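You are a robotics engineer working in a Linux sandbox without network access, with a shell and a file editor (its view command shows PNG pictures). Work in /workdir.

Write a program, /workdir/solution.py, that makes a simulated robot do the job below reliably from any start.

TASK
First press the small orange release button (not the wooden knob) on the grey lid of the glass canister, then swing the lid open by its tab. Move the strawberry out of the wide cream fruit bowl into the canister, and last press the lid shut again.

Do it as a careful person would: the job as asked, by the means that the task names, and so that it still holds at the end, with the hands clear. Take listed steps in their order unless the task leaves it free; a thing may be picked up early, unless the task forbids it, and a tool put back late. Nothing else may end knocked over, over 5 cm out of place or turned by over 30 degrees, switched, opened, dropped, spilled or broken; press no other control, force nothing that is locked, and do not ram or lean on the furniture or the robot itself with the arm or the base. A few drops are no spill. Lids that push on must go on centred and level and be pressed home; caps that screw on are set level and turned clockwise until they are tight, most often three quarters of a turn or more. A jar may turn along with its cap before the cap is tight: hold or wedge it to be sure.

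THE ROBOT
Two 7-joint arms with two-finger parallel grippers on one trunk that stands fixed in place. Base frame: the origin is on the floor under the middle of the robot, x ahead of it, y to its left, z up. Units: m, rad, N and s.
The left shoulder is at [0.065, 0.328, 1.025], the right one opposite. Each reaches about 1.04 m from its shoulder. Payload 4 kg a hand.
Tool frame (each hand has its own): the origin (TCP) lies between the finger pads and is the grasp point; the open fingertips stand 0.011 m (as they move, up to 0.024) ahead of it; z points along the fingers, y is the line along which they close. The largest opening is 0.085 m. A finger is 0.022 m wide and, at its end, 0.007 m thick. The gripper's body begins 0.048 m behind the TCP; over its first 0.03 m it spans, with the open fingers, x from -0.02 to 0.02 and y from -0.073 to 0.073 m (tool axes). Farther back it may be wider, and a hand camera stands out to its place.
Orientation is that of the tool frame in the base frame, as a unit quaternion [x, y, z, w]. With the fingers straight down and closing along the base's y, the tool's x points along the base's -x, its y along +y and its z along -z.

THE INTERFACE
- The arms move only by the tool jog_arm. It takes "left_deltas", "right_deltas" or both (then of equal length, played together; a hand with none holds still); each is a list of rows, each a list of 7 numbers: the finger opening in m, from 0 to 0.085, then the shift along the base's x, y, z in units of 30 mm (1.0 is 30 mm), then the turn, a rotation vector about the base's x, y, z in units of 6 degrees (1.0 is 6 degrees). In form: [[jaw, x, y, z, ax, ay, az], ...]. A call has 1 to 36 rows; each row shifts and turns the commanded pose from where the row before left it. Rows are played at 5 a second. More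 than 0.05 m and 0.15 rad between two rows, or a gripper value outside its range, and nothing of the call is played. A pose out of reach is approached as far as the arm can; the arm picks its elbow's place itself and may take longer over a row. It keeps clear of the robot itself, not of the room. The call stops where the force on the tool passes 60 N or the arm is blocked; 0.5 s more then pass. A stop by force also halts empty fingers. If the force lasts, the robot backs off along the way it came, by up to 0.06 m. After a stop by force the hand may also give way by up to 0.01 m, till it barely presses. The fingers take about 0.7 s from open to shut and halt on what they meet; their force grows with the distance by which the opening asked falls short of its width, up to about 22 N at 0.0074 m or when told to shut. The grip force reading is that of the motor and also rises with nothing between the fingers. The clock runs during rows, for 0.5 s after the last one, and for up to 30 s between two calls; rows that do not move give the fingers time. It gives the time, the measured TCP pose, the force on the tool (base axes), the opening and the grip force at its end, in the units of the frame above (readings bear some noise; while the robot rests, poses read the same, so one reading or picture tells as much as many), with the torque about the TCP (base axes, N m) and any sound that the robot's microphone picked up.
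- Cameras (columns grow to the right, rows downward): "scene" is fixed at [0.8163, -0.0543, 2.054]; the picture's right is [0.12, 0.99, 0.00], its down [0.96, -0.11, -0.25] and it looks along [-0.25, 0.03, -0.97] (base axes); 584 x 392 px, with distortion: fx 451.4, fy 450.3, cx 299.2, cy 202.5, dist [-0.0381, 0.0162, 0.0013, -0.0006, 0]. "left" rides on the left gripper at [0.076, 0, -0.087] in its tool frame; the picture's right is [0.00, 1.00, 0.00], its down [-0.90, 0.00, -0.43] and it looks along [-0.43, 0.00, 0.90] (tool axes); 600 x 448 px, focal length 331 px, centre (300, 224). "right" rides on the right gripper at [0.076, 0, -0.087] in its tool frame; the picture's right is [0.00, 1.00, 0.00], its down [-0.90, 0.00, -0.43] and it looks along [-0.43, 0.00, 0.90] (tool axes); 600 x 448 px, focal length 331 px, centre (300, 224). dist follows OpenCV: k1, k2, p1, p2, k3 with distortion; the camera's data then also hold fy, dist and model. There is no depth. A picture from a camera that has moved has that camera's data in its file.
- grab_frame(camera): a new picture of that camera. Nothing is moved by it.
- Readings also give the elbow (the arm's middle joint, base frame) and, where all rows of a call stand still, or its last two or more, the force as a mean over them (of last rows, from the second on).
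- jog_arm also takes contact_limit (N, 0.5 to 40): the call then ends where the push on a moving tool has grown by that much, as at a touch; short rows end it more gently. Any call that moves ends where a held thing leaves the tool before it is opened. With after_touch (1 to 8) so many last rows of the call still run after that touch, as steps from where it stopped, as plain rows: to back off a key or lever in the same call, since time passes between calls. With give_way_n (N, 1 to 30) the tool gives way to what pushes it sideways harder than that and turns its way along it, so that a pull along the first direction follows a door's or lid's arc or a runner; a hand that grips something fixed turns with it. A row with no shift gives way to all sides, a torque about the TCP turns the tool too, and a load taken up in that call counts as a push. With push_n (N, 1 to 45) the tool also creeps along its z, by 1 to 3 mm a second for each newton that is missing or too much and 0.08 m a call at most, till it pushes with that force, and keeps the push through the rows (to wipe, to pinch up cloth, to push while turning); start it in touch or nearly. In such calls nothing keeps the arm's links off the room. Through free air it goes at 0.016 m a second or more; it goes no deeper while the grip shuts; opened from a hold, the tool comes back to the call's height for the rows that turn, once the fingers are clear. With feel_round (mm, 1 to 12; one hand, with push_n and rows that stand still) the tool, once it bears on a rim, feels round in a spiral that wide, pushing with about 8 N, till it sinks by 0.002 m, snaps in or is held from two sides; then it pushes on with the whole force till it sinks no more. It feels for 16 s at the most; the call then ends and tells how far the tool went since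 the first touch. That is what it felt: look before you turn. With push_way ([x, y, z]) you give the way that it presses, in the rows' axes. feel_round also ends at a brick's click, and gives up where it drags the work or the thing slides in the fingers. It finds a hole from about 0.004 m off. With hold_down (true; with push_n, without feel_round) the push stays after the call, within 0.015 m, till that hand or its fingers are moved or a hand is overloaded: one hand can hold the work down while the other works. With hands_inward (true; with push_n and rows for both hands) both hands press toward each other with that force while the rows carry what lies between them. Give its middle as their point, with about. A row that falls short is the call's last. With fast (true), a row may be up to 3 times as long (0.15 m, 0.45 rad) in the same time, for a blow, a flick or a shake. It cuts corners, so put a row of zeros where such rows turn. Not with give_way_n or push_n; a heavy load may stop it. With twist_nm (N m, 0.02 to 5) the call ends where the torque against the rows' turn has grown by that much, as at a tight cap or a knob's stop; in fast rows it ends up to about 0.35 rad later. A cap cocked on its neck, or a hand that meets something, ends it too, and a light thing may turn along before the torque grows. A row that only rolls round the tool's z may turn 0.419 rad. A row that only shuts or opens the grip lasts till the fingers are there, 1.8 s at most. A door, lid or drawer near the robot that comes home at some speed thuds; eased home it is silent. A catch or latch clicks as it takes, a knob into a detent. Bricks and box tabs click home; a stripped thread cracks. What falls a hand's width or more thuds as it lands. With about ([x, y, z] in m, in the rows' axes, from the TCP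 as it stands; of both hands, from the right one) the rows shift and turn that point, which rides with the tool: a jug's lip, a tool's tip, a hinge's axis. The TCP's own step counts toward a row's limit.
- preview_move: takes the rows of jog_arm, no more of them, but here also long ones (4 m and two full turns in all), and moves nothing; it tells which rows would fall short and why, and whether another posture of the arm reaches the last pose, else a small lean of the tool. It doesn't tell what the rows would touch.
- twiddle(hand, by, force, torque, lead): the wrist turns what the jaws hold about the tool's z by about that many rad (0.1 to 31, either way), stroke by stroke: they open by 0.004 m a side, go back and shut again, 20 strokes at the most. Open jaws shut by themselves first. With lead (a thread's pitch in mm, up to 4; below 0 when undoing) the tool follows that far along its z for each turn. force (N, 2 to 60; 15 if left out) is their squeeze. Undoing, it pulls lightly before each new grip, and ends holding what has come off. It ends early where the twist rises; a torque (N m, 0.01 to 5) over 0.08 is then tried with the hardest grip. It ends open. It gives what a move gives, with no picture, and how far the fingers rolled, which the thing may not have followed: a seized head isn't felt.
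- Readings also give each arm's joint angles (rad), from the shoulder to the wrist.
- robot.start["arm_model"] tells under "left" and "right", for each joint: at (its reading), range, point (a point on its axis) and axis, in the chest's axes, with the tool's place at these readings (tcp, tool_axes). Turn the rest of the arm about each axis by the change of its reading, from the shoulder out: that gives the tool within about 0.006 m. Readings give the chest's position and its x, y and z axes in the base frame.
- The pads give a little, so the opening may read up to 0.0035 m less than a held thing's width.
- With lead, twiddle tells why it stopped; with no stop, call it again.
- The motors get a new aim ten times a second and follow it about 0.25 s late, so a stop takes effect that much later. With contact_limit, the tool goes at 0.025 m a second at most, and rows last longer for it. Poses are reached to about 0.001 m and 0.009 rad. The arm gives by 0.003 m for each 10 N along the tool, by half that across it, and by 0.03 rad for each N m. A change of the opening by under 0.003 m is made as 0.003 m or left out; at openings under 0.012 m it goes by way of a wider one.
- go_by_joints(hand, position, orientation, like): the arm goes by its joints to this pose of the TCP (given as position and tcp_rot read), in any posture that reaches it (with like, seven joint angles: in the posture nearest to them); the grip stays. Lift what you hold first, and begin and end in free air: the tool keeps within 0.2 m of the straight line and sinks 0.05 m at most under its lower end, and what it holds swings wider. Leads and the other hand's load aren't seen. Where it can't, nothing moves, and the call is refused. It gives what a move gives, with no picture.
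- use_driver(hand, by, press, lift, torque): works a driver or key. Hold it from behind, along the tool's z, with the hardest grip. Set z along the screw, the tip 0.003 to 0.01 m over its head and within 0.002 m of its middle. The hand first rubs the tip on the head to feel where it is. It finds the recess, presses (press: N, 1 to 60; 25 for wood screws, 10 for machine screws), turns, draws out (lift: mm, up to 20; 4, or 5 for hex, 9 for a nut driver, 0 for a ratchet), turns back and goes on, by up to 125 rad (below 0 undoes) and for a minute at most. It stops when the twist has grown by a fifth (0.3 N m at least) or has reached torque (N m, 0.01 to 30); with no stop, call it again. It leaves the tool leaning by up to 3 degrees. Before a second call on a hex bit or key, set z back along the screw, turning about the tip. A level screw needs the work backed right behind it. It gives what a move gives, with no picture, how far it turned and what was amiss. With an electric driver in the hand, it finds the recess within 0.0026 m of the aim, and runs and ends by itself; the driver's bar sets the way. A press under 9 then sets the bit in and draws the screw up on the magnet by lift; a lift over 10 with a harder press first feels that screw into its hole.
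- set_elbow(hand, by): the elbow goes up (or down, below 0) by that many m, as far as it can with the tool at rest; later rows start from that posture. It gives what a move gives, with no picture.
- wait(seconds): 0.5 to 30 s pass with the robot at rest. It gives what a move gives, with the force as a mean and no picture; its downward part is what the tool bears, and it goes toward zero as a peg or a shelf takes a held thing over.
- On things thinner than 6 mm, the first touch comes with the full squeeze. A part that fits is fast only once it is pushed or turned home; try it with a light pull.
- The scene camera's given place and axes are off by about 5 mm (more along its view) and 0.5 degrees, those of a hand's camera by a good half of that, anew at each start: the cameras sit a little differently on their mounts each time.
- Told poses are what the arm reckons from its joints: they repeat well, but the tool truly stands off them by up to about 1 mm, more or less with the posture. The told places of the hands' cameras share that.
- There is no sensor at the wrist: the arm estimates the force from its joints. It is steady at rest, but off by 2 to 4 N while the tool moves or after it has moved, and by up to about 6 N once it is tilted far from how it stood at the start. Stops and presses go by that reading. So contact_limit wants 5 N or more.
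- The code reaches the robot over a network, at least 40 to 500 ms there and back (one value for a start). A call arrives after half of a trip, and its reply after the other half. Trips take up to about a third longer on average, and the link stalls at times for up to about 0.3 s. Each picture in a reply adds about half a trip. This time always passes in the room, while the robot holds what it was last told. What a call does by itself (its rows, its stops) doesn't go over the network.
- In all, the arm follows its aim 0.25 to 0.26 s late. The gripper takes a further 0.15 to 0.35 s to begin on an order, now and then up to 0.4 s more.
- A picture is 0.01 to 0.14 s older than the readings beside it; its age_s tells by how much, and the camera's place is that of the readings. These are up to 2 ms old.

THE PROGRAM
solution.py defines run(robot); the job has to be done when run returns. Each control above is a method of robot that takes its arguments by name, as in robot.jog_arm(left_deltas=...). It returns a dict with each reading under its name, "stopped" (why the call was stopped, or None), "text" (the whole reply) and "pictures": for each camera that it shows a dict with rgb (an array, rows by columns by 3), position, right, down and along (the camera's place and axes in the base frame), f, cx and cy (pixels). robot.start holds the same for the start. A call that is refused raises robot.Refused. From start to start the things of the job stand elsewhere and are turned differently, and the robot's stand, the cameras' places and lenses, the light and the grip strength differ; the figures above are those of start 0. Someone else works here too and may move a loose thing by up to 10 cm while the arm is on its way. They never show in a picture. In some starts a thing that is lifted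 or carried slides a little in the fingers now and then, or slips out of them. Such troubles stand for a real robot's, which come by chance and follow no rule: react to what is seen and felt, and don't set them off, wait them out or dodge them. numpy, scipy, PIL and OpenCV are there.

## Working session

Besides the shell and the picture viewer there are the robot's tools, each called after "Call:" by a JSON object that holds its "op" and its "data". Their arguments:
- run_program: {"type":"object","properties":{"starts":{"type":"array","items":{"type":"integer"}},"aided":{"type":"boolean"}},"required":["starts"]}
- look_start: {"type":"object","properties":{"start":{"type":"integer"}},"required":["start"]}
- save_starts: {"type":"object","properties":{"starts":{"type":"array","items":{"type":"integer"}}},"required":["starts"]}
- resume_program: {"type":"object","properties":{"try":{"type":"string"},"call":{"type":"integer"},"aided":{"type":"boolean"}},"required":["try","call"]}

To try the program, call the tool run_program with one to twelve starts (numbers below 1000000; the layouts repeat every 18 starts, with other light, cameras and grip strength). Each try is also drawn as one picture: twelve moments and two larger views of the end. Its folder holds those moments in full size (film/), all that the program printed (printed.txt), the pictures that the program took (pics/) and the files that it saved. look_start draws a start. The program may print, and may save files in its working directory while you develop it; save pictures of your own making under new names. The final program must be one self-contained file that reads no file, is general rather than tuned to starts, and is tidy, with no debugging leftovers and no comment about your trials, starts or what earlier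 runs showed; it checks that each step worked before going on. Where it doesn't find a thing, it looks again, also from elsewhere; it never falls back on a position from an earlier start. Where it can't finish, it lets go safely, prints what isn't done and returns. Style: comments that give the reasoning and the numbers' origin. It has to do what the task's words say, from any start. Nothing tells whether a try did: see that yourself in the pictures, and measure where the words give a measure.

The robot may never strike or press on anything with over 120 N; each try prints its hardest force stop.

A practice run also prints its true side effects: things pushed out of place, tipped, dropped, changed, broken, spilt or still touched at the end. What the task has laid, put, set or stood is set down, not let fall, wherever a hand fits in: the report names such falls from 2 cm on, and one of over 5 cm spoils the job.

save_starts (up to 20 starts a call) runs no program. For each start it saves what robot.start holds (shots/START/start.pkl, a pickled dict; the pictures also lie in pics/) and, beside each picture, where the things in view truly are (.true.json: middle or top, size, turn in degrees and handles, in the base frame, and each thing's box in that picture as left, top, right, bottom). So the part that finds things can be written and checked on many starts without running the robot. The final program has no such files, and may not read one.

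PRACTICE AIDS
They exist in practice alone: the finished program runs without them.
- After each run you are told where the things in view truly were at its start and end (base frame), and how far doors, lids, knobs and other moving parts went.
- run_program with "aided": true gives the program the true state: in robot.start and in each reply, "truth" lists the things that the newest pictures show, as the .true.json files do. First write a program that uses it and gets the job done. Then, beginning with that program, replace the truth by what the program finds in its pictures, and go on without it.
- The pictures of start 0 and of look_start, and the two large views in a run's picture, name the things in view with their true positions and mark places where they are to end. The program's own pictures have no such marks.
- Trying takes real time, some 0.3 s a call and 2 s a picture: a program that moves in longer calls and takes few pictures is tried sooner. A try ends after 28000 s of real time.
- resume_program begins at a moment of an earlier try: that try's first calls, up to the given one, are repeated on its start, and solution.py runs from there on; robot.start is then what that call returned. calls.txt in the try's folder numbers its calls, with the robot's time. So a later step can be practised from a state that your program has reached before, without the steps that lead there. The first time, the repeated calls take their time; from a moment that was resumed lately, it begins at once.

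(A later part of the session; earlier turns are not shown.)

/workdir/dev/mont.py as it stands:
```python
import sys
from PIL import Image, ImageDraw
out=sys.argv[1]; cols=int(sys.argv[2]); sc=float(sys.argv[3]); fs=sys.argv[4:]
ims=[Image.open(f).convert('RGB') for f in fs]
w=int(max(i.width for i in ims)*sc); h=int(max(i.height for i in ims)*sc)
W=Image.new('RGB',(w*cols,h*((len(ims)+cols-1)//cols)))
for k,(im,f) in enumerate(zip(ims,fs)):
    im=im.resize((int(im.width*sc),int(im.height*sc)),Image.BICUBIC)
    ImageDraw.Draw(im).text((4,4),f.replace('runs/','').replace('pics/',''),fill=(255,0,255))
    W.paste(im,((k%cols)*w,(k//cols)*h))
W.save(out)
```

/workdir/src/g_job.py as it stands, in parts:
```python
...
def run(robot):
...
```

```bash
cd /workdir; for s in 900003 900008 900011 900017; do echo == $s; ls runs/107_start$s/pics/*.png | tail -22 | xargs -n1 basename | tr '\n' ' '; echo; done
```

```text
== 900003
257_left.png 258_scene.png 259_left.png 260_right.png 261_scene.png 262_left.png 263_right.png 271_scene.png 272_left.png 273_right.png 282_scene.png 283_left.png 284_right.png 290_scene.png 291_left.png 292_right.png 294_scene.png 295_left.png 296_right.png 301_scene.png 302_left.png 303_right.png 
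== 900008
271_left.png 272_scene.png 273_left.png 274_right.png 275_scene.png 276_left.png 277_right.png 283_scene.png 284_left.png 285_right.png 294_scene.png 295_left.png 296_right.png 301_scene.png 302_left.png 303_right.png 305_scene.png 306_left.png 307_right.png 312_scene.png 313_left.png 314_right.png 
== 900011
299_left.png 300_scene.png 301_left.png 302_right.png 303_scene.png 304_left.png 305_right.png 317_scene.png 318_left.png 319_right.png 327_scene.png 328_left.png 329_right.png 340_scene.png 341_left.png 342_right.png 344_scene.png 345_left.png 346_right.png 351_scene.png 352_left.png 353_right.png 
== 900017
259_right.png 260_scene.png 261_left.png 262_right.png 263_scene.png 264_left.png 265_right.png 272_scene.png 273_left.png 274_right.png 283_scene.png 284_left.png 285_right.png 297_scene.png 298_left.png 299_right.png 301_scene.png 302_left.png 303_right.png 308_scene.png 309_left.png 310_right.png 
```

```bash
cd /workdir; python3 dev/mont.py /tmp/chk107.png 4 0.7 runs/107_start900003/pics/{262_left,263_right}.png runs/107_start900008/pics/{276_left,277_right}.png runs/107_start900011/pics/{304_left,305_right}.png runs/107_start900017/pics/{264_left,265_right}.png
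```

```text
(no output)
```

View /tmp/chk107.png

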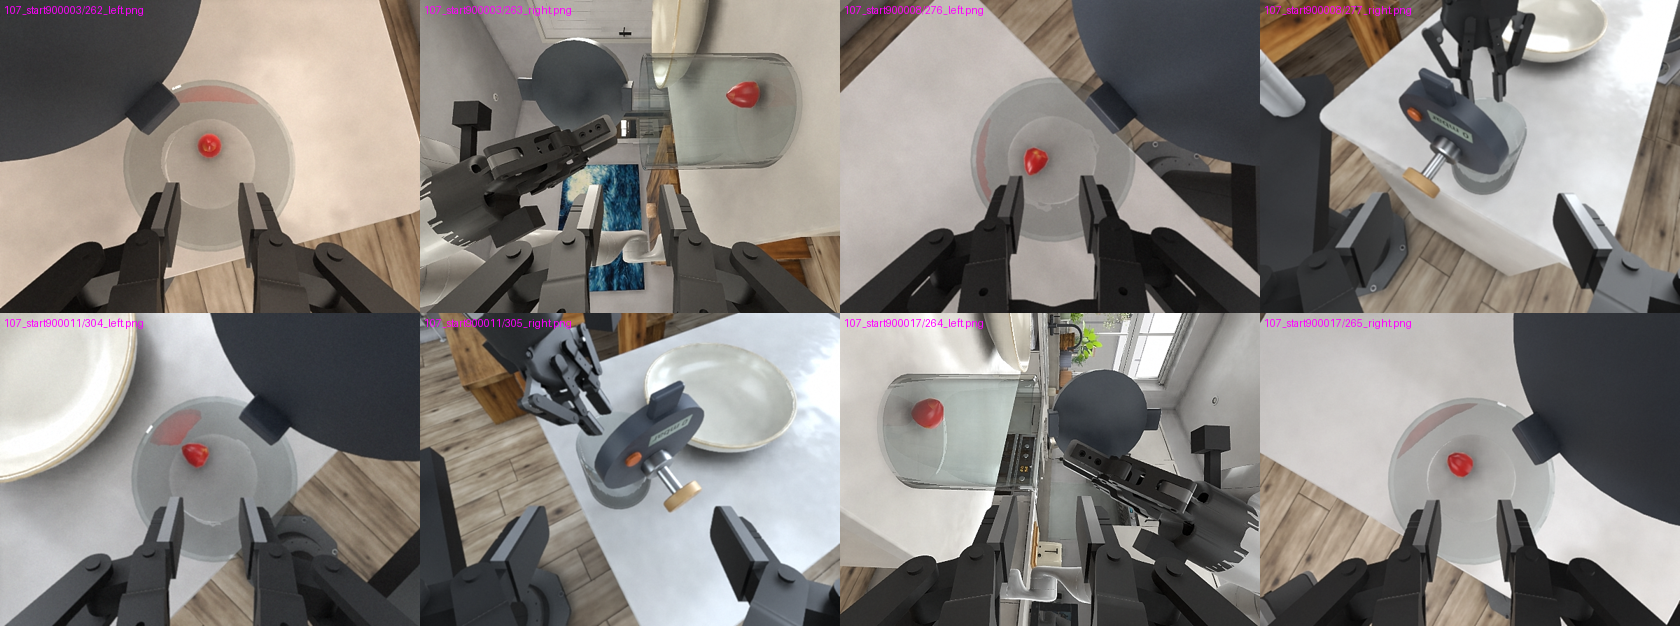

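```bash
cd /workdir; python3 - <<'E'
import glob,os,subprocess
fs=[]
for s in [810003,810004,810006,810009,810012,810015]:
    p=sorted(glob.glob(f'runs/095_start{s}/pics/*.png'))
    sc=[i for i,f in enumerate(p) if 'scene' in f]
    i=sc[-6]
    fs+=p[i+1:i+3]
subprocess.run(['python3','dev/mont.py','/tmp/chk095.png','4','0.7']+fs)
E
for s in 900000 900008; do echo == $s; sed -n 1,60p runs/107_start$s/calls.txt | cut -c1-140; done
```

```text
== 900000
1 0.1 s grab_frame
2 0.2 s grab_frame
3 0.4 s grab_frame
4 6.4 s go_by_joints
5 9.0 s go_by_joints
6 11.2 s go_by_joints
7 13.8 s go_by_joints
8 16.1 s go_by_joints
9 18.8 s go_by_joints
10 21.2 s go_by_joints
11 23.6 s go_by_joints
12 25.9 s go_by_joints
13 28.1 s go_by_joints
14 30.7 s go_by_joints
15 33.0 s go_by_joints
16 33.1 s grab_frame
17 33.2 s grab_frame
18 36.0 s go_by_joints
19 38.4 s go_by_joints
20 40.8 s go_by_joints
21 43.1 s go_by_joints
22 45.1 s go_by_joints
23 47.2 s go_by_joints
24 47.3 s grab_frame
25 47.4 s grab_frame
26 49.9 s go_by_joints
27 52.0 s go_by_joints
28 54.1 s go_by_joints
29 56.0 s go_by_joints
30 56.0 s grab_frame
31 56.2 s grab_frame
32 56.3 s grab_frame
33 65.6 s go_by_joints
34 67.5 s go_by_joints
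35 69.5 s jog_arm
36 69.5 s grab_frame
37 69.7 s grab_frame
38 69.8 s grab_frame
39 74.1 s jog_arm
40 74.2 s grab_frame
41 74.3 s grab_frame
42 74.5 s grab_frame
43 78.0 s jog_arm
44 85.7 s jog_arm
45 86.9 s jog_arm
46 88.5 s jog_arm
47 92.0 s go_by_joints
48 94.0 s go_by_joints
49 95.5 s go_by_joints
50 97.0 s jog_arm
51 99.0 s jog_arm
52 100.6 s go_by_joints
53 102.3 s go_by_joints
54 102.3 s grab_frame
55 102.5 s grab_frame
56 102.6 s grab_frame
57 106.9 s jog_arm
58 107.0 s grab_frame
59 107.1 s grab_frame
60 107.2 s grab_frame
== 900008
1 0.1 s grab_frame
2 0.2 s grab_frame
3 0.4 s grab_frame
4 6.1 s go_by_joints
5 8.0 s go_by_joints
6 10.0 s go_by_joints
7 12.3 s go_by_joints
8 14.4 s go_by_joints
9 16.5 s go_by_joints
10 18.7 s go_by_joints
11 20.8 s go_by_joints
12 23.3 s go_by_joints
13 25.5 s go_by_joints
14 25.6 s grab_frame
15 25.7 s grab_frame
16 28.5 s go_by_joints
17 30.9 s go_by_joints
18 33.5 s go_by_joints
19 35.8 s go_by_joints
20 38.0 s go_by_joints
21 40.3 s go_by_joints
22 40.4 s grab_frame
23 40.5 s grab_frame
24 43.0 s go_by_joints
25 45.5 s go_by_joints
26 47.7 s go_by_joints
27 47.8 s grab_frame
28 48.0 s grab_frame
29 48.1 s grab_frame
30 57.2 s go_by_joints
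31 59.4 s jog_arm
32 59.5 s grab_frame
33 59.6 s grab_frame
34 59.8 s grab_frame
35 63.9 s jog_arm
36 64.0 s grab_frame
37 64.1 s grab_frame
38 64.3 s grab_frame
39 67.8 s jog_arm
40 75.6 s jog_arm
41 76.6 s jog_arm
42 78.2 s jog_arm
43 81.4 s go_by_joints
44 83.2 s go_by_joints
45 84.7 s go_by_joints
46 86.2 s jog_arm
47 88.2 s jog_arm
48 90.1 s go_by_joints
49 92.0 s go_by_joints
50 92.1 s grab_frame
51 92.2 s grab_frame
52 92.3 s grab_frame
53 96.4 s jog_arm
54 96.4 s grab_frame
55 96.6 s grab_frame
56 96.7 s grab_frame
57 100.5 s jog_arm
58 102.2 s jog_arm
59 103.6 s jog_arm
60 104.6 s jog_arm
```

View /tmp/chk095.png

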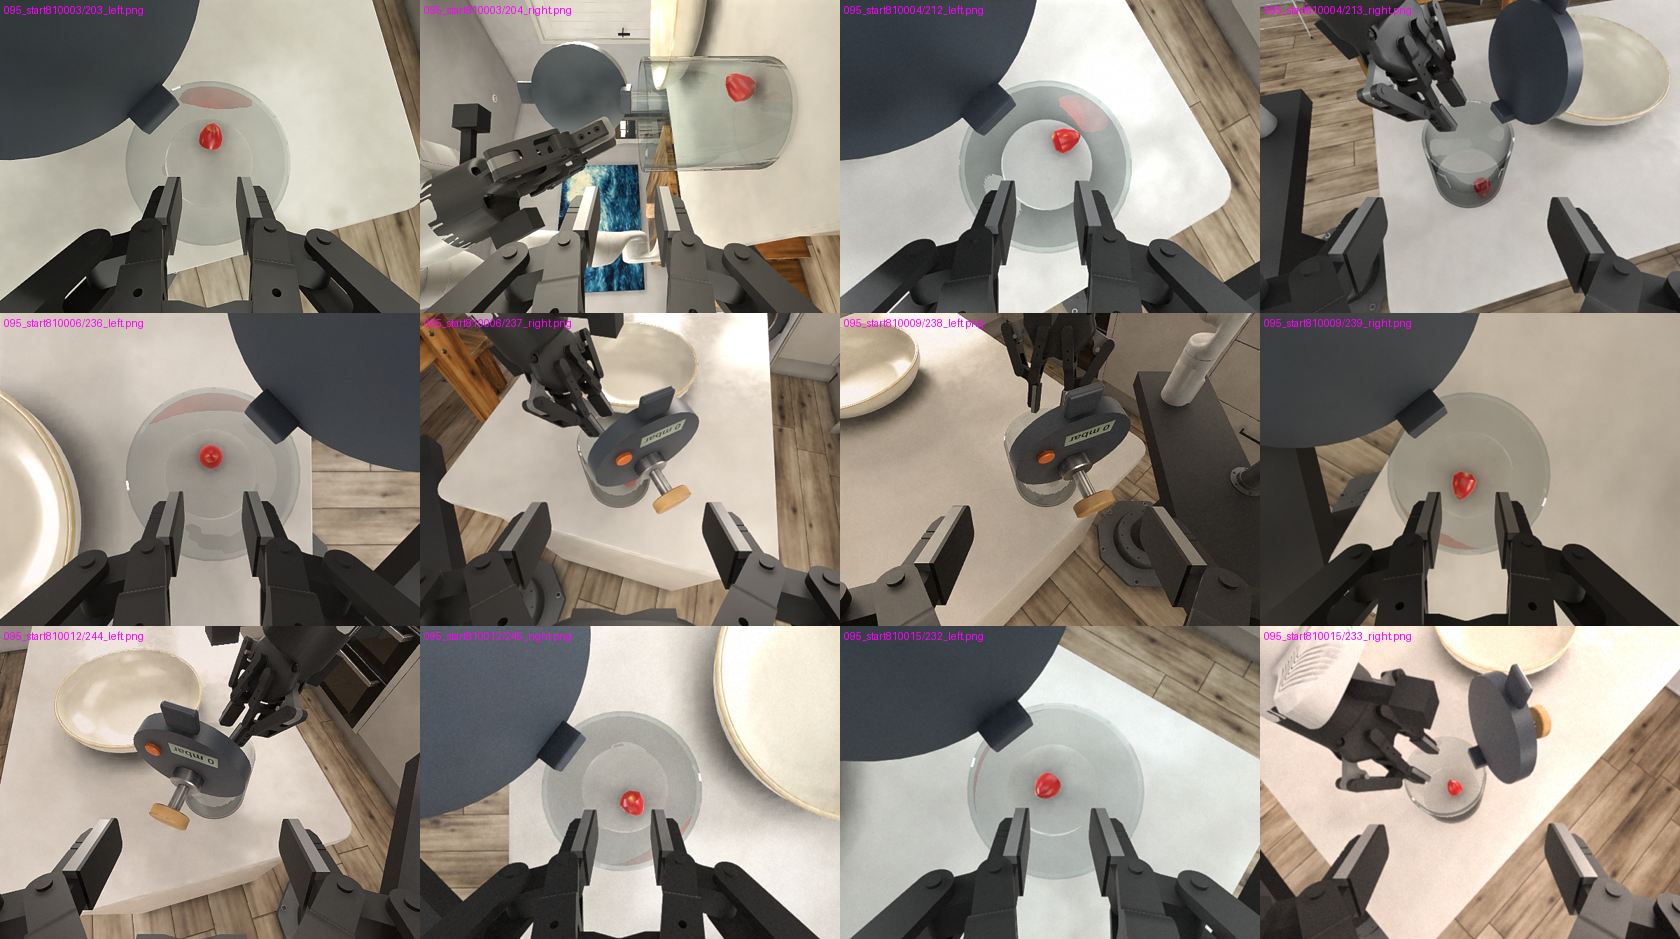

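```bash
cd /workdir; cat > solution.py <<'E'
def run(robot):
    print(robot.start["text"][-700:])
E
echo ok
```

```text
ok
```

Call:
{"op": "resume_program", "data": {"try": "107_start900000", "call": 44}}

```text
start 900000: the program ran to its end; ended at 86 s after 0 calls; force stops 0; side effects: canister vent is still touched; picture: runs/108_start900000/film.png
truly, at the start (base frame, m): canister vent button middle [0.712, 0.076, 1.067], slid to -0.0 (shut 0.0, open 0.003); canister lid middle [0.675, 0.092, 1.055], turned to -0.0 degrees (shut 0.0, open 100.0); hulled strawberry middle [0.893, -0.045, 0.936], turned -135.0 degrees; vacuum canister middle [0.675, 0.093, 0.979], turned 12.0 degrees; canister pump middle [0.671, 0.108, 1.115], slid to -0.0 (shut 0.0, open 0.028)
truly, at the end (base frame, m): canister lid middle [0.675, 0.092, 1.055], turned to -0.0 degrees (shut 0.0, open 100.0); hulled strawberry middle [0.893, -0.045, 0.936], turned -135.0 degrees; vacuum canister middle [0.675, 0.093, 0.979], turned 13.0 degrees; canister pump middle [0.671, 0.108, 1.115], slid to -0.0 (shut 0.0, open 0.028); stoneware fruit bowl middle [0.936, -0.087, 0.948], turned -135.0 degrees
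truly, parts that move: canister vent button slides from 0 (shut) to 3 (open) mm: -0 at the start, -0 to 3 on the way, 3 at the end; canister lid turns from 0 (shut) to 100 (open) degrees: -0 at the start, -0 to -0 on the way, -0 at the end; canister pump slides from 0 (shut) to 28 (open) mm: -0 at the start, -0 to -0 on the way, -0 at the end
er_width: 0.0853
left_finger_force: 0.0
left_joint angles: [-0.26, 0.124, -0.061, 1.772, 2.103, -0.909, -1.623]
left_elbow: [0.108, 0.3479, 1.442]
right_position: [0.7057, 0.0673, 1.0892]
right_tcp_rot: [0.78, 0.453, 0.377, -0.21]
right_wrist_force: [-4.4, -2.5, 16.0]
right_mean force: [-4.02, -2.19, 14.43]
right_torque: [0.04, -0.17, 0.15]
right_gripper_width: 0.0
right_finger_force: 26.7
right_joint angles: [0.049, 0.721, -0.611, 1.164, -0.192, 0.607, 0.791]
right_elbow: [0.335, -0.3231, 1.343]
right joints allow a turn about the tool's z of: [4.363, -2.967]
chest position: [-0.0004, -0.0002, 1.0248]
chest axes: [[1.0, 0.0, 0.0005], [0.0, 1.0, 0.0001], [-0.0005, -0.0001, 1.0]]
heard: click
```

Call:
{"op": "resume_program", "data": {"try": "107_start900008", "call": 40}}

```text
start 900008: the program ran to its end; ended at 76 s after 0 calls; force stops 0; side effects: canister vent is still touched; picture: runs/109_start900008/film.png
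truly, at the start (base frame, m): canister vent button middle [0.571, -0.087, 1.067], slid to -0.0 (shut 0.0, open 0.003); canister lid middle [0.576, -0.127, 1.055], turned to -0.0 degrees (shut 0.0, open 100.0); hulled strawberry middle [0.801, 0.189, 0.936], turned -45.0 degrees; vacuum canister middle [0.575, -0.128, 0.979], turned 132.0 degrees; canister pump middle [0.564, -0.138, 1.115], slid to -0.0 (shut 0.0, open 0.028)
truly, at the end (base frame, m): canister lid middle [0.576, -0.127, 1.055], turned to -0.0 degrees (shut 0.0, open 100.0); hulled strawberry middle [0.801, 0.189, 0.936], turned -45.0 degrees; vacuum canister middle [0.575, -0.128, 0.979], turned 132.0 degrees; canister pump middle [0.564, -0.138, 1.115], slid to -0.0 (shut 0.0, open 0.028); stoneware fruit bowl middle [0.844, 0.231, 0.948], turned -45.0 degrees
truly, parts that move: canister vent button slides from 0 (shut) to 3 (open) mm: -0 at the start, -0 to 3 on the way, 3 at the end; canister lid turns from 0 (shut) to 100 (open) degrees: -0 at the start, -0 to -0 on the way, -0 at the end; canister pump slides from 0 (shut) to 28 (open) mm: -0 at the start, -0 to -0 on the way, -0 at the end
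t_gripper_width: 0.0
left_finger_force: 16.1
left_joint angles: [0.494, 0.555, -0.023, 1.098, -0.403, 1.119, 0.906]
left_elbow: [0.2569, 0.23, 1.3829]
right_position: [0.4941, -0.2601, 1.1864]
right_tcp_rot: [0.769, 0.444, 0.399, -0.23]
right_wrist_force: [-1.7, -0.6, -0.7]
right_mean force: [-1.64, -0.63, -0.79]
right_torque: [0.21, 0.02, -0.31]
right_gripper_width: 0.0852
right_finger_force: 0.0
right_joint angles: [-1.47, 0.295, -1.292, 1.71, -0.698, 1.126, 1.52]
right_elbow: [0.062, -0.447, 1.429]
left joints allow a turn about the tool's z of: [2.793, -4.189]
chest position: [-0.0002, 0.0, 1.0247]
chest axes: [[1.0, 0.0, 0.0004], [0.0, 1.0, -0.0001], [-0.0004, 0.0001, 1.0]]
heard: click
```

```bash
cd /workdir; cp dev/solution_107.py solution.py; md5sum solution.py
```

```text
c0b57f6d1029920d06c9796d89345297  solution.py
```

Call:
{"op": "run_program", "data": {"starts": [990001,990004,990006,990010,990012,990015,990009,990016,990002,990007,990013,990017]}}

```text
start 990001: the program ran to its end; ended at 541 s after 288 calls; force stops 0; side effects: none; picture: runs/110_start990001/film.png
truly, at the start (base frame, m): canister vent button middle [0.562, -0.011, 1.067], slid to -0.0 (shut 0.0, open 0.003); canister lid middle [0.522, -0.015, 1.055], turned to -0.0 degrees (shut 0.0, open 100.0); hulled strawberry middle [0.834, 0.15, 0.936], turned -90.0 degrees; vacuum canister middle [0.521, -0.014, 0.979], turned 41.0 degrees; canister pump middle [0.511, -0.003, 1.115], slid to -0.0 (shut 0.0, open 0.028)
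truly, at the end (base frame, m): canister vent button middle [0.563, -0.012, 1.067], slid to -0.0 (shut 0.0, open 0.003); canister lid middle [0.522, -0.016, 1.055], turned to -0.0 degrees (shut 0.0, open 100.0); hulled strawberry middle [0.544, -0.022, 0.93], turned -104.0 degrees; vacuum canister middle [0.521, -0.015, 0.979], turned 41.0 degrees; canister pump middle [0.512, -0.004, 1.115], slid to -0.0 (shut 0.0, open 0.028); stoneware fruit bowl middle [0.894, 0.15, 0.948], turned -90.0 degrees
truly, parts that move: canister vent button slides from 0 (shut) to 3 (open) mm: -0 at the start, -0 to 3 on the way, -0 at the end; canister lid turns from 0 (shut) to 100 (open) degrees: -0 at the start, -0 to 96.3 on the way, -0 at the end; canister pump slides from 0 (shut) to 28 (open) mm: -0 at the start, -0 to -0 on the way, -0 at the end; island top drawer slides from 0 (shut) to 440 (open) mm: 0 at the start, 0 to 0 on the way, 0 at the end
Done.

start 990004: the program ran to its end; ended at 409 s after 277 calls; force stops 0; side effects: none; picture: runs/110_start990004/film.png
truly, at the start (base frame, m): canister vent button middle [0.577, -0.098, 1.067], slid to -0.0 (shut 0.0, open 0.003); canister lid middle [0.593, -0.06, 1.055], turned to -0.0 degrees (shut 0.0, open 100.0); hulled strawberry middle [0.821, 0.1, 0.936], turned -90.0 degrees; vacuum canister middle [0.594, -0.06, 0.979], turned -77.0 degrees; canister pump middle [0.609, -0.057, 1.115], slid to -0.0 (shut 0.0, open 0.028)
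truly, at the end (base frame, m): canister vent button middle [0.576, -0.099, 1.067], slid to -0.0 (shut 0.0, open 0.003); canister lid middle [0.592, -0.061, 1.055], turned to -0.0 degrees (shut 0.0, open 100.0); hulled strawberry middle [0.63, -0.06, 0.933], turned -72.0 degrees; vacuum canister middle [0.593, -0.061, 0.979], turned -76.0 degrees; canister pump middle [0.608, -0.057, 1.115], slid to -0.0 (shut 0.0, open 0.028); stoneware fruit bowl middle [0.881, 0.1, 0.948], turned -90.0 degrees
truly, parts that move: canister vent button slides from 0 (shut) to 3 (open) mm: -0 at the start, -0 to 3 on the way, -0 at the end; canister lid turns from 0 (shut) to 100 (open) degrees: -0 at the start, -0 to 96.4 on the way, -0 at the end; canister pump slides from 0 (shut) to 28 (open) mm: -0 at the start, -0 to -0 on the way, -0 at the end
Done.

start 990006: the program ran to its end; ended at 501 s after 328 calls; force stops 0; side effects: none; picture: runs/110_start990006/film.png
truly, at the start (base frame, m): canister vent button middle [0.542, -0.039, 1.067], slid to -0.0 (shut 0.0, open 0.003); canister lid middle [0.575, -0.063, 1.055], turned to -0.0 degrees (shut 0.0, open 100.0); hulled strawberry middle [0.701, 0.135, 0.936], turned -45.0 degrees; vacuum canister middle [0.575, -0.064, 0.979], turned 179.0 degrees; canister pump middle [0.575, -0.079, 1.115], slid to -0.0 (shut 0.0, open 0.028); stoneware fruit bowl middle [0.743, 0.177, 0.948], turned -45.0 degrees
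truly, at the end (base frame, m): canister vent button middle [0.543, -0.038, 1.067], slid to -0.0 (shut 0.0, open 0.003); canister lid middle [0.576, -0.063, 1.055], turned to -0.0 degrees (shut 0.0, open 100.0); vacuum canister middle [0.576, -0.063, 0.979], turned 179.0 degrees; canister pump middle [0.575, -0.078, 1.115], slid to -0.0 (shut 0.0, open 0.028); stoneware fruit bowl middle [0.743, 0.177, 0.948], turned -45.0 degrees
truly, parts that move: canister vent button slides from 0 (shut) to 3 (open) mm: -0 at the start, -0 to 3 on the way, -0 at the end; canister lid turns from 0 (shut) to 100 (open) degrees: -0 at the start, -0 to 97.1 on the way, -0 at the end; canister pump slides from 0 (shut) to 28 (open) mm: -0 at the start, -0 to -0 on the way, -0 at the end
Done.

start 990010: the program ran to its end; ended at 514 s after 300 calls; force stops 0; side effects: none; picture: runs/110_start990010/film.png
truly, at the start (base frame, m): canister vent button middle [0.618, -0.152, 1.067], slid to -0.0 (shut 0.0, open 0.003); canister lid middle [0.654, -0.133, 1.055], turned to -0.0 degrees (shut 0.0, open 100.0); hulled strawberry middle [0.737, 0.171, 0.936], turned -45.0 degrees; vacuum canister middle [0.655, -0.133, 0.979], turned -116.0 degrees; canister pump middle [0.668, -0.139, 1.115], slid to -0.0 (shut 0.0, open 0.028)
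truly, at the end (base frame, m): canister vent button middle [0.618, -0.152, 1.067], slid to -0.0 (shut 0.0, open 0.003); canister lid middle [0.654, -0.132, 1.055], turned to -0.0 degrees (shut 0.0, open 100.0); vacuum canister middle [0.655, -0.133, 0.979], turned -115.0 degrees; canister pump middle [0.669, -0.139, 1.115], slid to -0.0 (shut 0.0, open 0.028); stoneware fruit bowl middle [0.779, 0.214, 0.948], turned -45.0 degrees
truly, parts that move: canister vent button slides from 0 (shut) to 3 (open) mm: -0 at the start, -0 to 3 on the way, -0 at the end; canister lid turns from 0 (shut) to 100 (open) degrees: -0 at the start, -0 to 96.3 on the way, -0 at the end; canister pump slides from 0 (shut) to 28 (open) mm: -0 at the start, -0 to -0 on the way, -0 at the end
Done.

start 990012: the program ran to its end; ended at 549 s after 319 calls; force stops 0; side effects: none; picture: runs/110_start990012/film.png
truly, at the start (base frame, m): canister vent button middle [0.648, 0.044, 1.067], slid to -0.0 (shut 0.0, open 0.003); canister lid middle [0.612, 0.063, 1.055], turned to -0.0 degrees (shut 0.0, open 100.0); hulled strawberry middle [0.835, 0.013, 0.936], turned -135.0 degrees; vacuum canister middle [0.612, 0.064, 0.979], turned 8.0 degrees; canister pump middle [0.61, 0.079, 1.115], slid to -0.0 (shut 0.0, open 0.028)
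truly, at the end (base frame, m): canister vent button middle [0.649, 0.043, 1.067], slid to -0.0 (shut 0.0, open 0.003); canister lid middle [0.613, 0.063, 1.055], turned to -0.0 degrees (shut 0.0, open 100.0); vacuum canister middle [0.613, 0.063, 0.979], turned 8.0 degrees; canister pump middle [0.61, 0.078, 1.115], slid to -0.0 (shut 0.0, open 0.028); stoneware fruit bowl middle [0.878, -0.029, 0.948], turned -135.0 degrees
truly, parts that move: canister vent button slides from 0 (shut) to 3 (open) mm: -0 at the start, -0 to 3 on the way, -0 at the end; canister lid turns from 0 (shut) to 100 (open) degrees: -0 at the start, -0 to 96.8 on the way, -0 at the end; canister pump slides from 0 (shut) to 28 (open) mm: -0 at the start, -0 to -0 on the way, -0 at the end; island top drawer slides from 0 (shut) to 440 (open) mm: 0 at the start, 0 to 0 on the way, 0 at the end
Done.

start 990015: the program ran to its end; ended at 461 s after 316 calls; force stops 0; side effects: none; picture: runs/110_start990015/film.png
truly, at the start (base frame, m): canister vent button middle [0.605, -0.113, 1.067], slid to -0.0 (shut 0.0, open 0.003); canister lid middle [0.639, -0.092, 1.055], turned to -0.0 degrees (shut 0.0, open 100.0); hulled strawberry middle [0.934, 0.1, 0.936], turned -90.0 degrees; vacuum canister middle [0.64, -0.092, 0.979], turned -112.0 degrees; canister pump middle [0.654, -0.098, 1.115], slid to -0.0 (shut 0.0, open 0.028)
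truly, at the end (base frame, m): canister vent button middle [0.602, -0.108, 1.067], slid to -0.0 (shut 0.0, open 0.003); canister lid middle [0.637, -0.086, 1.055], turned to -0.0 degrees (shut 0.0, open 100.0); hulled strawberry middle [0.642, -0.094, 0.934], turned -137.0 degrees; vacuum canister middle [0.638, -0.087, 0.979], turned -112.0 degrees; canister pump middle [0.652, -0.092, 1.115], slid to -0.0 (shut 0.0, open 0.028)
truly, parts that move: canister vent button slides from 0 (shut) to 3 (open) mm: -0 at the start, -0 to 3 on the way, -0 at the end; canister lid turns from 0 (shut) to 100 (open) degrees: -0 at the start, -0 to 97 on the way, -0 at the end; canister pump slides from 0 (shut) to 28 (open) mm: -0 at the start, -0 to -0 on the way, -0 at the end; island top drawer slides from 0 (shut) to 440 (open) mm: 0 at the start, 0 to 0 on the way, 0 at the end; island middle drawer slides from 0 (shut) to 440 (open) mm: 0 at the start, 0 to 0 on the way, 0 at the end
Done.

start 990009: the program ran to its end; ended at 420 s after 295 calls; force stops 0; side effects: none; picture: runs/110_start990009/film.png
truly, at the start (base frame, m): canister vent button middle [0.532, 0.078, 1.067], slid to -0.0 (shut 0.0, open 0.003); canister lid middle [0.493, 0.087, 1.055], turned to -0.0 degrees (shut 0.0, open 100.0); hulled strawberry middle [0.913, -0.135, 0.936], turned -135.0 degrees; vacuum canister middle [0.492, 0.088, 0.979], turned 24.0 degrees; canister pump middle [0.486, 0.101, 1.115], slid to -0.0 (shut 0.0, open 0.028)
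truly, at the end (base frame, m): canister vent button middle [0.533, 0.078, 1.067], slid to -0.0 (shut 0.0, open 0.003); canister lid middle [0.493, 0.086, 1.055], turned to -0.0 degrees (shut 0.0, open 100.0); hulled strawberry middle [0.49, 0.071, 0.932], turned 14.0 degrees; vacuum canister middle [0.493, 0.086, 0.979], turned 25.0 degrees; canister pump middle [0.486, 0.1, 1.115], slid to -0.0 (shut 0.0, open 0.028)
truly, parts that move: canister vent button slides from 0 (shut) to 3 (open) mm: -0 at the start, -0 to 3 on the way, -0 at the end; canister lid turns from 0 (shut) to 100 (open) degrees: -0 at the start, -0 to 96.3 on the way, -0 at the end; canister pump slides from 0 (shut) to 28 (open) mm: -0 at the start, -0 to -0 on the way, -0 at the end; island top drawer slides from 0 (shut) to 440 (open) mm: 0 at the start, 0 to 0 on the way, 0 at the end
Done.

start 990016: the program ran to its end; ended at 408 s after 278 calls; force stops 0; side effects: none; picture: runs/110_start990016/film.png
truly, at the start (base frame, m): canister vent button middle [0.594, -0.054, 1.067], slid to -0.0 (shut 0.0, open 0.003); canister lid middle [0.554, -0.062, 1.055], turned to -0.0 degrees (shut 0.0, open 100.0); hulled strawberry middle [0.8, -0.014, 0.936], turned -90.0 degrees; vacuum canister middle [0.553, -0.061, 0.979], turned 47.0 degrees; canister pump middle [0.542, -0.051, 1.115], slid to -0.0 (shut 0.0, open 0.028)
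truly, at the end (base frame, m): canister vent button middle [0.594, -0.054, 1.067], slid to -0.0 (shut 0.0, open 0.003); canister lid middle [0.554, -0.062, 1.055], turned to -0.0 degrees (shut 0.0, open 100.0); hulled strawberry middle [0.554, -0.059, 0.936], turned -111.0 degrees; vacuum canister middle [0.553, -0.061, 0.979], turned 47.0 degrees; canister pump middle [0.542, -0.051, 1.115], slid to -0.0 (shut 0.0, open 0.028); stoneware fruit bowl middle [0.86, -0.014, 0.948], turned -90.0 degrees
truly, parts that move: canister vent button slides from 0 (shut) to 3 (open) mm: -0 at the start, -0 to 3 on the way, -0 at the end; canister lid turns from 0 (shut) to 100 (open) degrees: -0 at the start, -0 to 96.6 on the way, -0 at the end; canister pump slides from 0 (shut) to 28 (open) mm: -0 at the start, -0 to -0 on the way, -0 at the end
Done.

start 990002: the program ran to its end; ended at 375 s after 281 calls; force stops 0; side effects: none; picture: runs/110_start990002/film.png
truly, at the start (base frame, m): canister vent button middle [0.617, -0.039, 1.067], slid to -0.0 (shut 0.0, open 0.003); canister lid middle [0.577, -0.039, 1.055], turned to -0.0 degrees (shut 0.0, open 100.0); hulled strawberry middle [0.8, 0.007, 0.936], turned -90.0 degrees; vacuum canister middle [0.576, -0.038, 0.979], turned 36.0 degrees; canister pump middle [0.567, -0.026, 1.115], slid to -0.0 (shut 0.0, open 0.028)
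truly, at the end (base frame, m): canister vent button middle [0.618, -0.039, 1.067], slid to -0.0 (shut 0.0, open 0.003); canister lid middle [0.577, -0.039, 1.055], turned to -0.0 degrees (shut 0.0, open 100.0); hulled strawberry middle [0.581, -0.03, 0.936], turned -120.0 degrees; vacuum canister middle [0.576, -0.038, 0.979], turned 36.0 degrees; canister pump middle [0.567, -0.026, 1.115], slid to -0.0 (shut 0.0, open 0.028); stoneware fruit bowl middle [0.86, 0.007, 0.948], turned -90.0 degrees
truly, parts that move: canister vent button slides from 0 (shut) to 3 (open) mm: -0 at the start, -0 to 3 on the way, -0 at the end; canister lid turns from 0 (shut) to 100 (open) degrees: -0 at the start, -0 to 96.7 on the way, -0 at the end; canister pump slides from 0 (shut) to 28 (open) mm: -0 at the start, -0 to -0 on the way, -0 at the end
Done.

start 990007: the program ran to its end; ended at 472 s after 341 calls; force stops 0; side effects: none; picture: runs/110_start990007/film.png
truly, at the start (base frame, m): canister vent button middle [0.651, -0.152, 1.067], slid to -0.0 (shut 0.0, open 0.003); canister lid middle [0.69, -0.161, 1.055], turned to -0.0 degrees (shut 0.0, open 100.0); hulled strawberry middle [0.885, 0.175, 0.936], turned -45.0 degrees; vacuum canister middle [0.691, -0.162, 0.979], turned -156.0 degrees; canister pump middle [0.697, -0.176, 1.115], slid to -0.0 (shut 0.0, open 0.028)
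truly, at the end (base frame, m): canister vent button middle [0.651, -0.152, 1.067], slid to -0.0 (shut 0.0, open 0.003); canister lid middle [0.691, -0.161, 1.055], turned to -0.0 degrees (shut 0.0, open 100.0); hulled strawberry middle [0.688, -0.137, 0.93], turned 98.0 degrees; vacuum canister middle [0.691, -0.162, 0.979], turned -156.0 degrees; canister pump middle [0.697, -0.175, 1.115], slid to -0.0 (shut 0.0, open 0.028); stoneware fruit bowl middle [0.928, 0.218, 0.948], turned -45.0 degrees
truly, parts that move: canister vent button slides from 0 (shut) to 3 (open) mm: -0 at the start, -0 to 3 on the way, -0 at the end; canister lid turns from 0 (shut) to 100 (open) degrees: -0 at the start, -0 to 96.8 on the way, -0 at the end; canister pump slides from 0 (shut) to 28 (open) mm: -0 at the start, -0 to -0 on the way, -0 at the end
Done.

start 990013: the program ran to its end; ended at 405 s after 279 calls; force stops 0; side effects: none; picture: runs/110_start990013/film.png
truly, at the start (base frame, m): canister vent button middle [0.659, -0.056, 1.067], slid to -0.0 (shut 0.0, open 0.003); canister lid middle [0.679, -0.091, 1.055], turned to -0.0 degrees (shut 0.0, open 100.0); hulled strawberry middle [0.739, 0.251, 0.936], turned -45.0 degrees; vacuum canister middle [0.679, -0.092, 0.979], turned 156.0 degrees; canister pump middle [0.673, -0.106, 1.115], slid to -0.0 (shut 0.0, open 0.028)
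truly, at the end (base frame, m): canister vent button middle [0.66, -0.055, 1.067], slid to -0.0 (shut 0.0, open 0.003); canister lid middle [0.68, -0.09, 1.055], turned to -0.0 degrees (shut 0.0, open 100.0); hulled strawberry middle [0.692, -0.107, 0.934], turned -108.0 degrees; vacuum canister middle [0.68, -0.091, 0.979], turned 156.0 degrees; canister pump middle [0.674, -0.105, 1.115], slid to -0.0 (shut 0.0, open 0.028); stoneware fruit bowl middle [0.781, 0.293, 0.948], turned -45.0 degrees
truly, parts that move: canister vent button slides from 0 (shut) to 3 (open) mm: -0 at the start, -0 to 3 on the way, -0 at the end; canister lid turns from 0 (shut) to 100 (open) degrees: -0 at the start, -0 to 97.6 on the way, -0 at the end; canister pump slides from 0 (shut) to 28 (open) mm: -0 at the start, -0 to -0 on the way, -0 at the end
Done.

start 990017: the program ran to its end; ended at 447 s after 294 calls; force stops 0; side effects: none; picture: runs/110_start990017/film.png
truly, at the start (base frame, m): canister vent button middle [0.52, 0.16, 1.067], slid to -0.0 (shut 0.0, open 0.003); canister lid middle [0.558, 0.147, 1.055], turned to -0.0 degrees (shut 0.0, open 100.0); hulled strawberry middle [0.821, -0.098, 0.936], turned -135.0 degrees; vacuum canister middle [0.559, 0.146, 0.979], turned -163.0 degrees; canister pump middle [0.563, 0.131, 1.115], slid to -0.0 (shut 0.0, open 0.028)
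truly, at the end (base frame, m): canister vent button middle [0.52, 0.16, 1.067], slid to -0.0 (shut 0.0, open 0.003); canister lid middle [0.558, 0.147, 1.055], turned to -0.0 degrees (shut 0.0, open 100.0); vacuum canister middle [0.559, 0.146, 0.979], turned -162.0 degrees; canister pump middle [0.563, 0.132, 1.115], slid to -0.0 (shut 0.0, open 0.028)
truly, parts that move: canister vent button slides from 0 (shut) to 3 (open) mm: -0 at the start, -0 to 3 on the way, -0 at the end; canister lid turns from 0 (shut) to 100 (open) degrees: -0 at the start, -0 to 96.1 on the way, -0 at the end; canister pump slides from 0 (shut) to 28 (open) mm: -0 at the start, -0 to -0 on the way, -0 at the end
Done.
```

```bash
cd /workdir; md5sum solution.py dev/solution_107.py; python3 - <<'E'
import glob,subprocess
fs=[]
for s in [990006,990010,990012,990017]:
    p=sorted(glob.glob(f'runs/110_start{s}/pics/*.png'))
    sc=[i for i,f in enumerate(p) if 'scene' in f]
    i=sc[-6]
    fs+=p[i+1:i+3]+[p[sc[-1]]]
subprocess.run(['python3','dev/mont.py','/tmp/chk110.png','3','0.75']+fs)
E
for d in runs/107_start* runs/110_start*; do echo "$d: $(tr '\n' '|' < $d/printed.txt)"; done
python3 -m py_compile solution.py && echo compiles; grep -nE "open\(|pickle|truth|imwrite|\.save\(|np\.load|start [0-9]|TODO|debug" solution.py
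```

```text
c0b57f6d1029920d06c9796d89345297  solution.py
c0b57f6d1029920d06c9796d89345297  dev/solution_107.py
runs/107_start900000: Done.|
runs/107_start900002: Done.|
runs/107_start900003: Done.|
runs/107_start900005: Done.|
runs/107_start900007: Done.|
runs/107_start900008: Done.|
runs/107_start900009: Done.|
runs/107_start900011: Done.|
runs/107_start900013: Done.|
runs/107_start900014: Done.|
runs/107_start900016: Done.|
runs/107_start900017: Done.|
runs/110_start990001: Done.|
runs/110_start990002: Done.|
runs/110_start990004: Done.|
runs/110_start990006: Done.|
runs/110_start990007: Done.|
runs/110_start990009: Done.|
runs/110_start990010: Done.|
runs/110_start990012: Done.|
runs/110_start990013: Done.|
runs/110_start990015: Done.|
runs/110_start990016: Done.|
runs/110_start990017: Done.|
compiles
```

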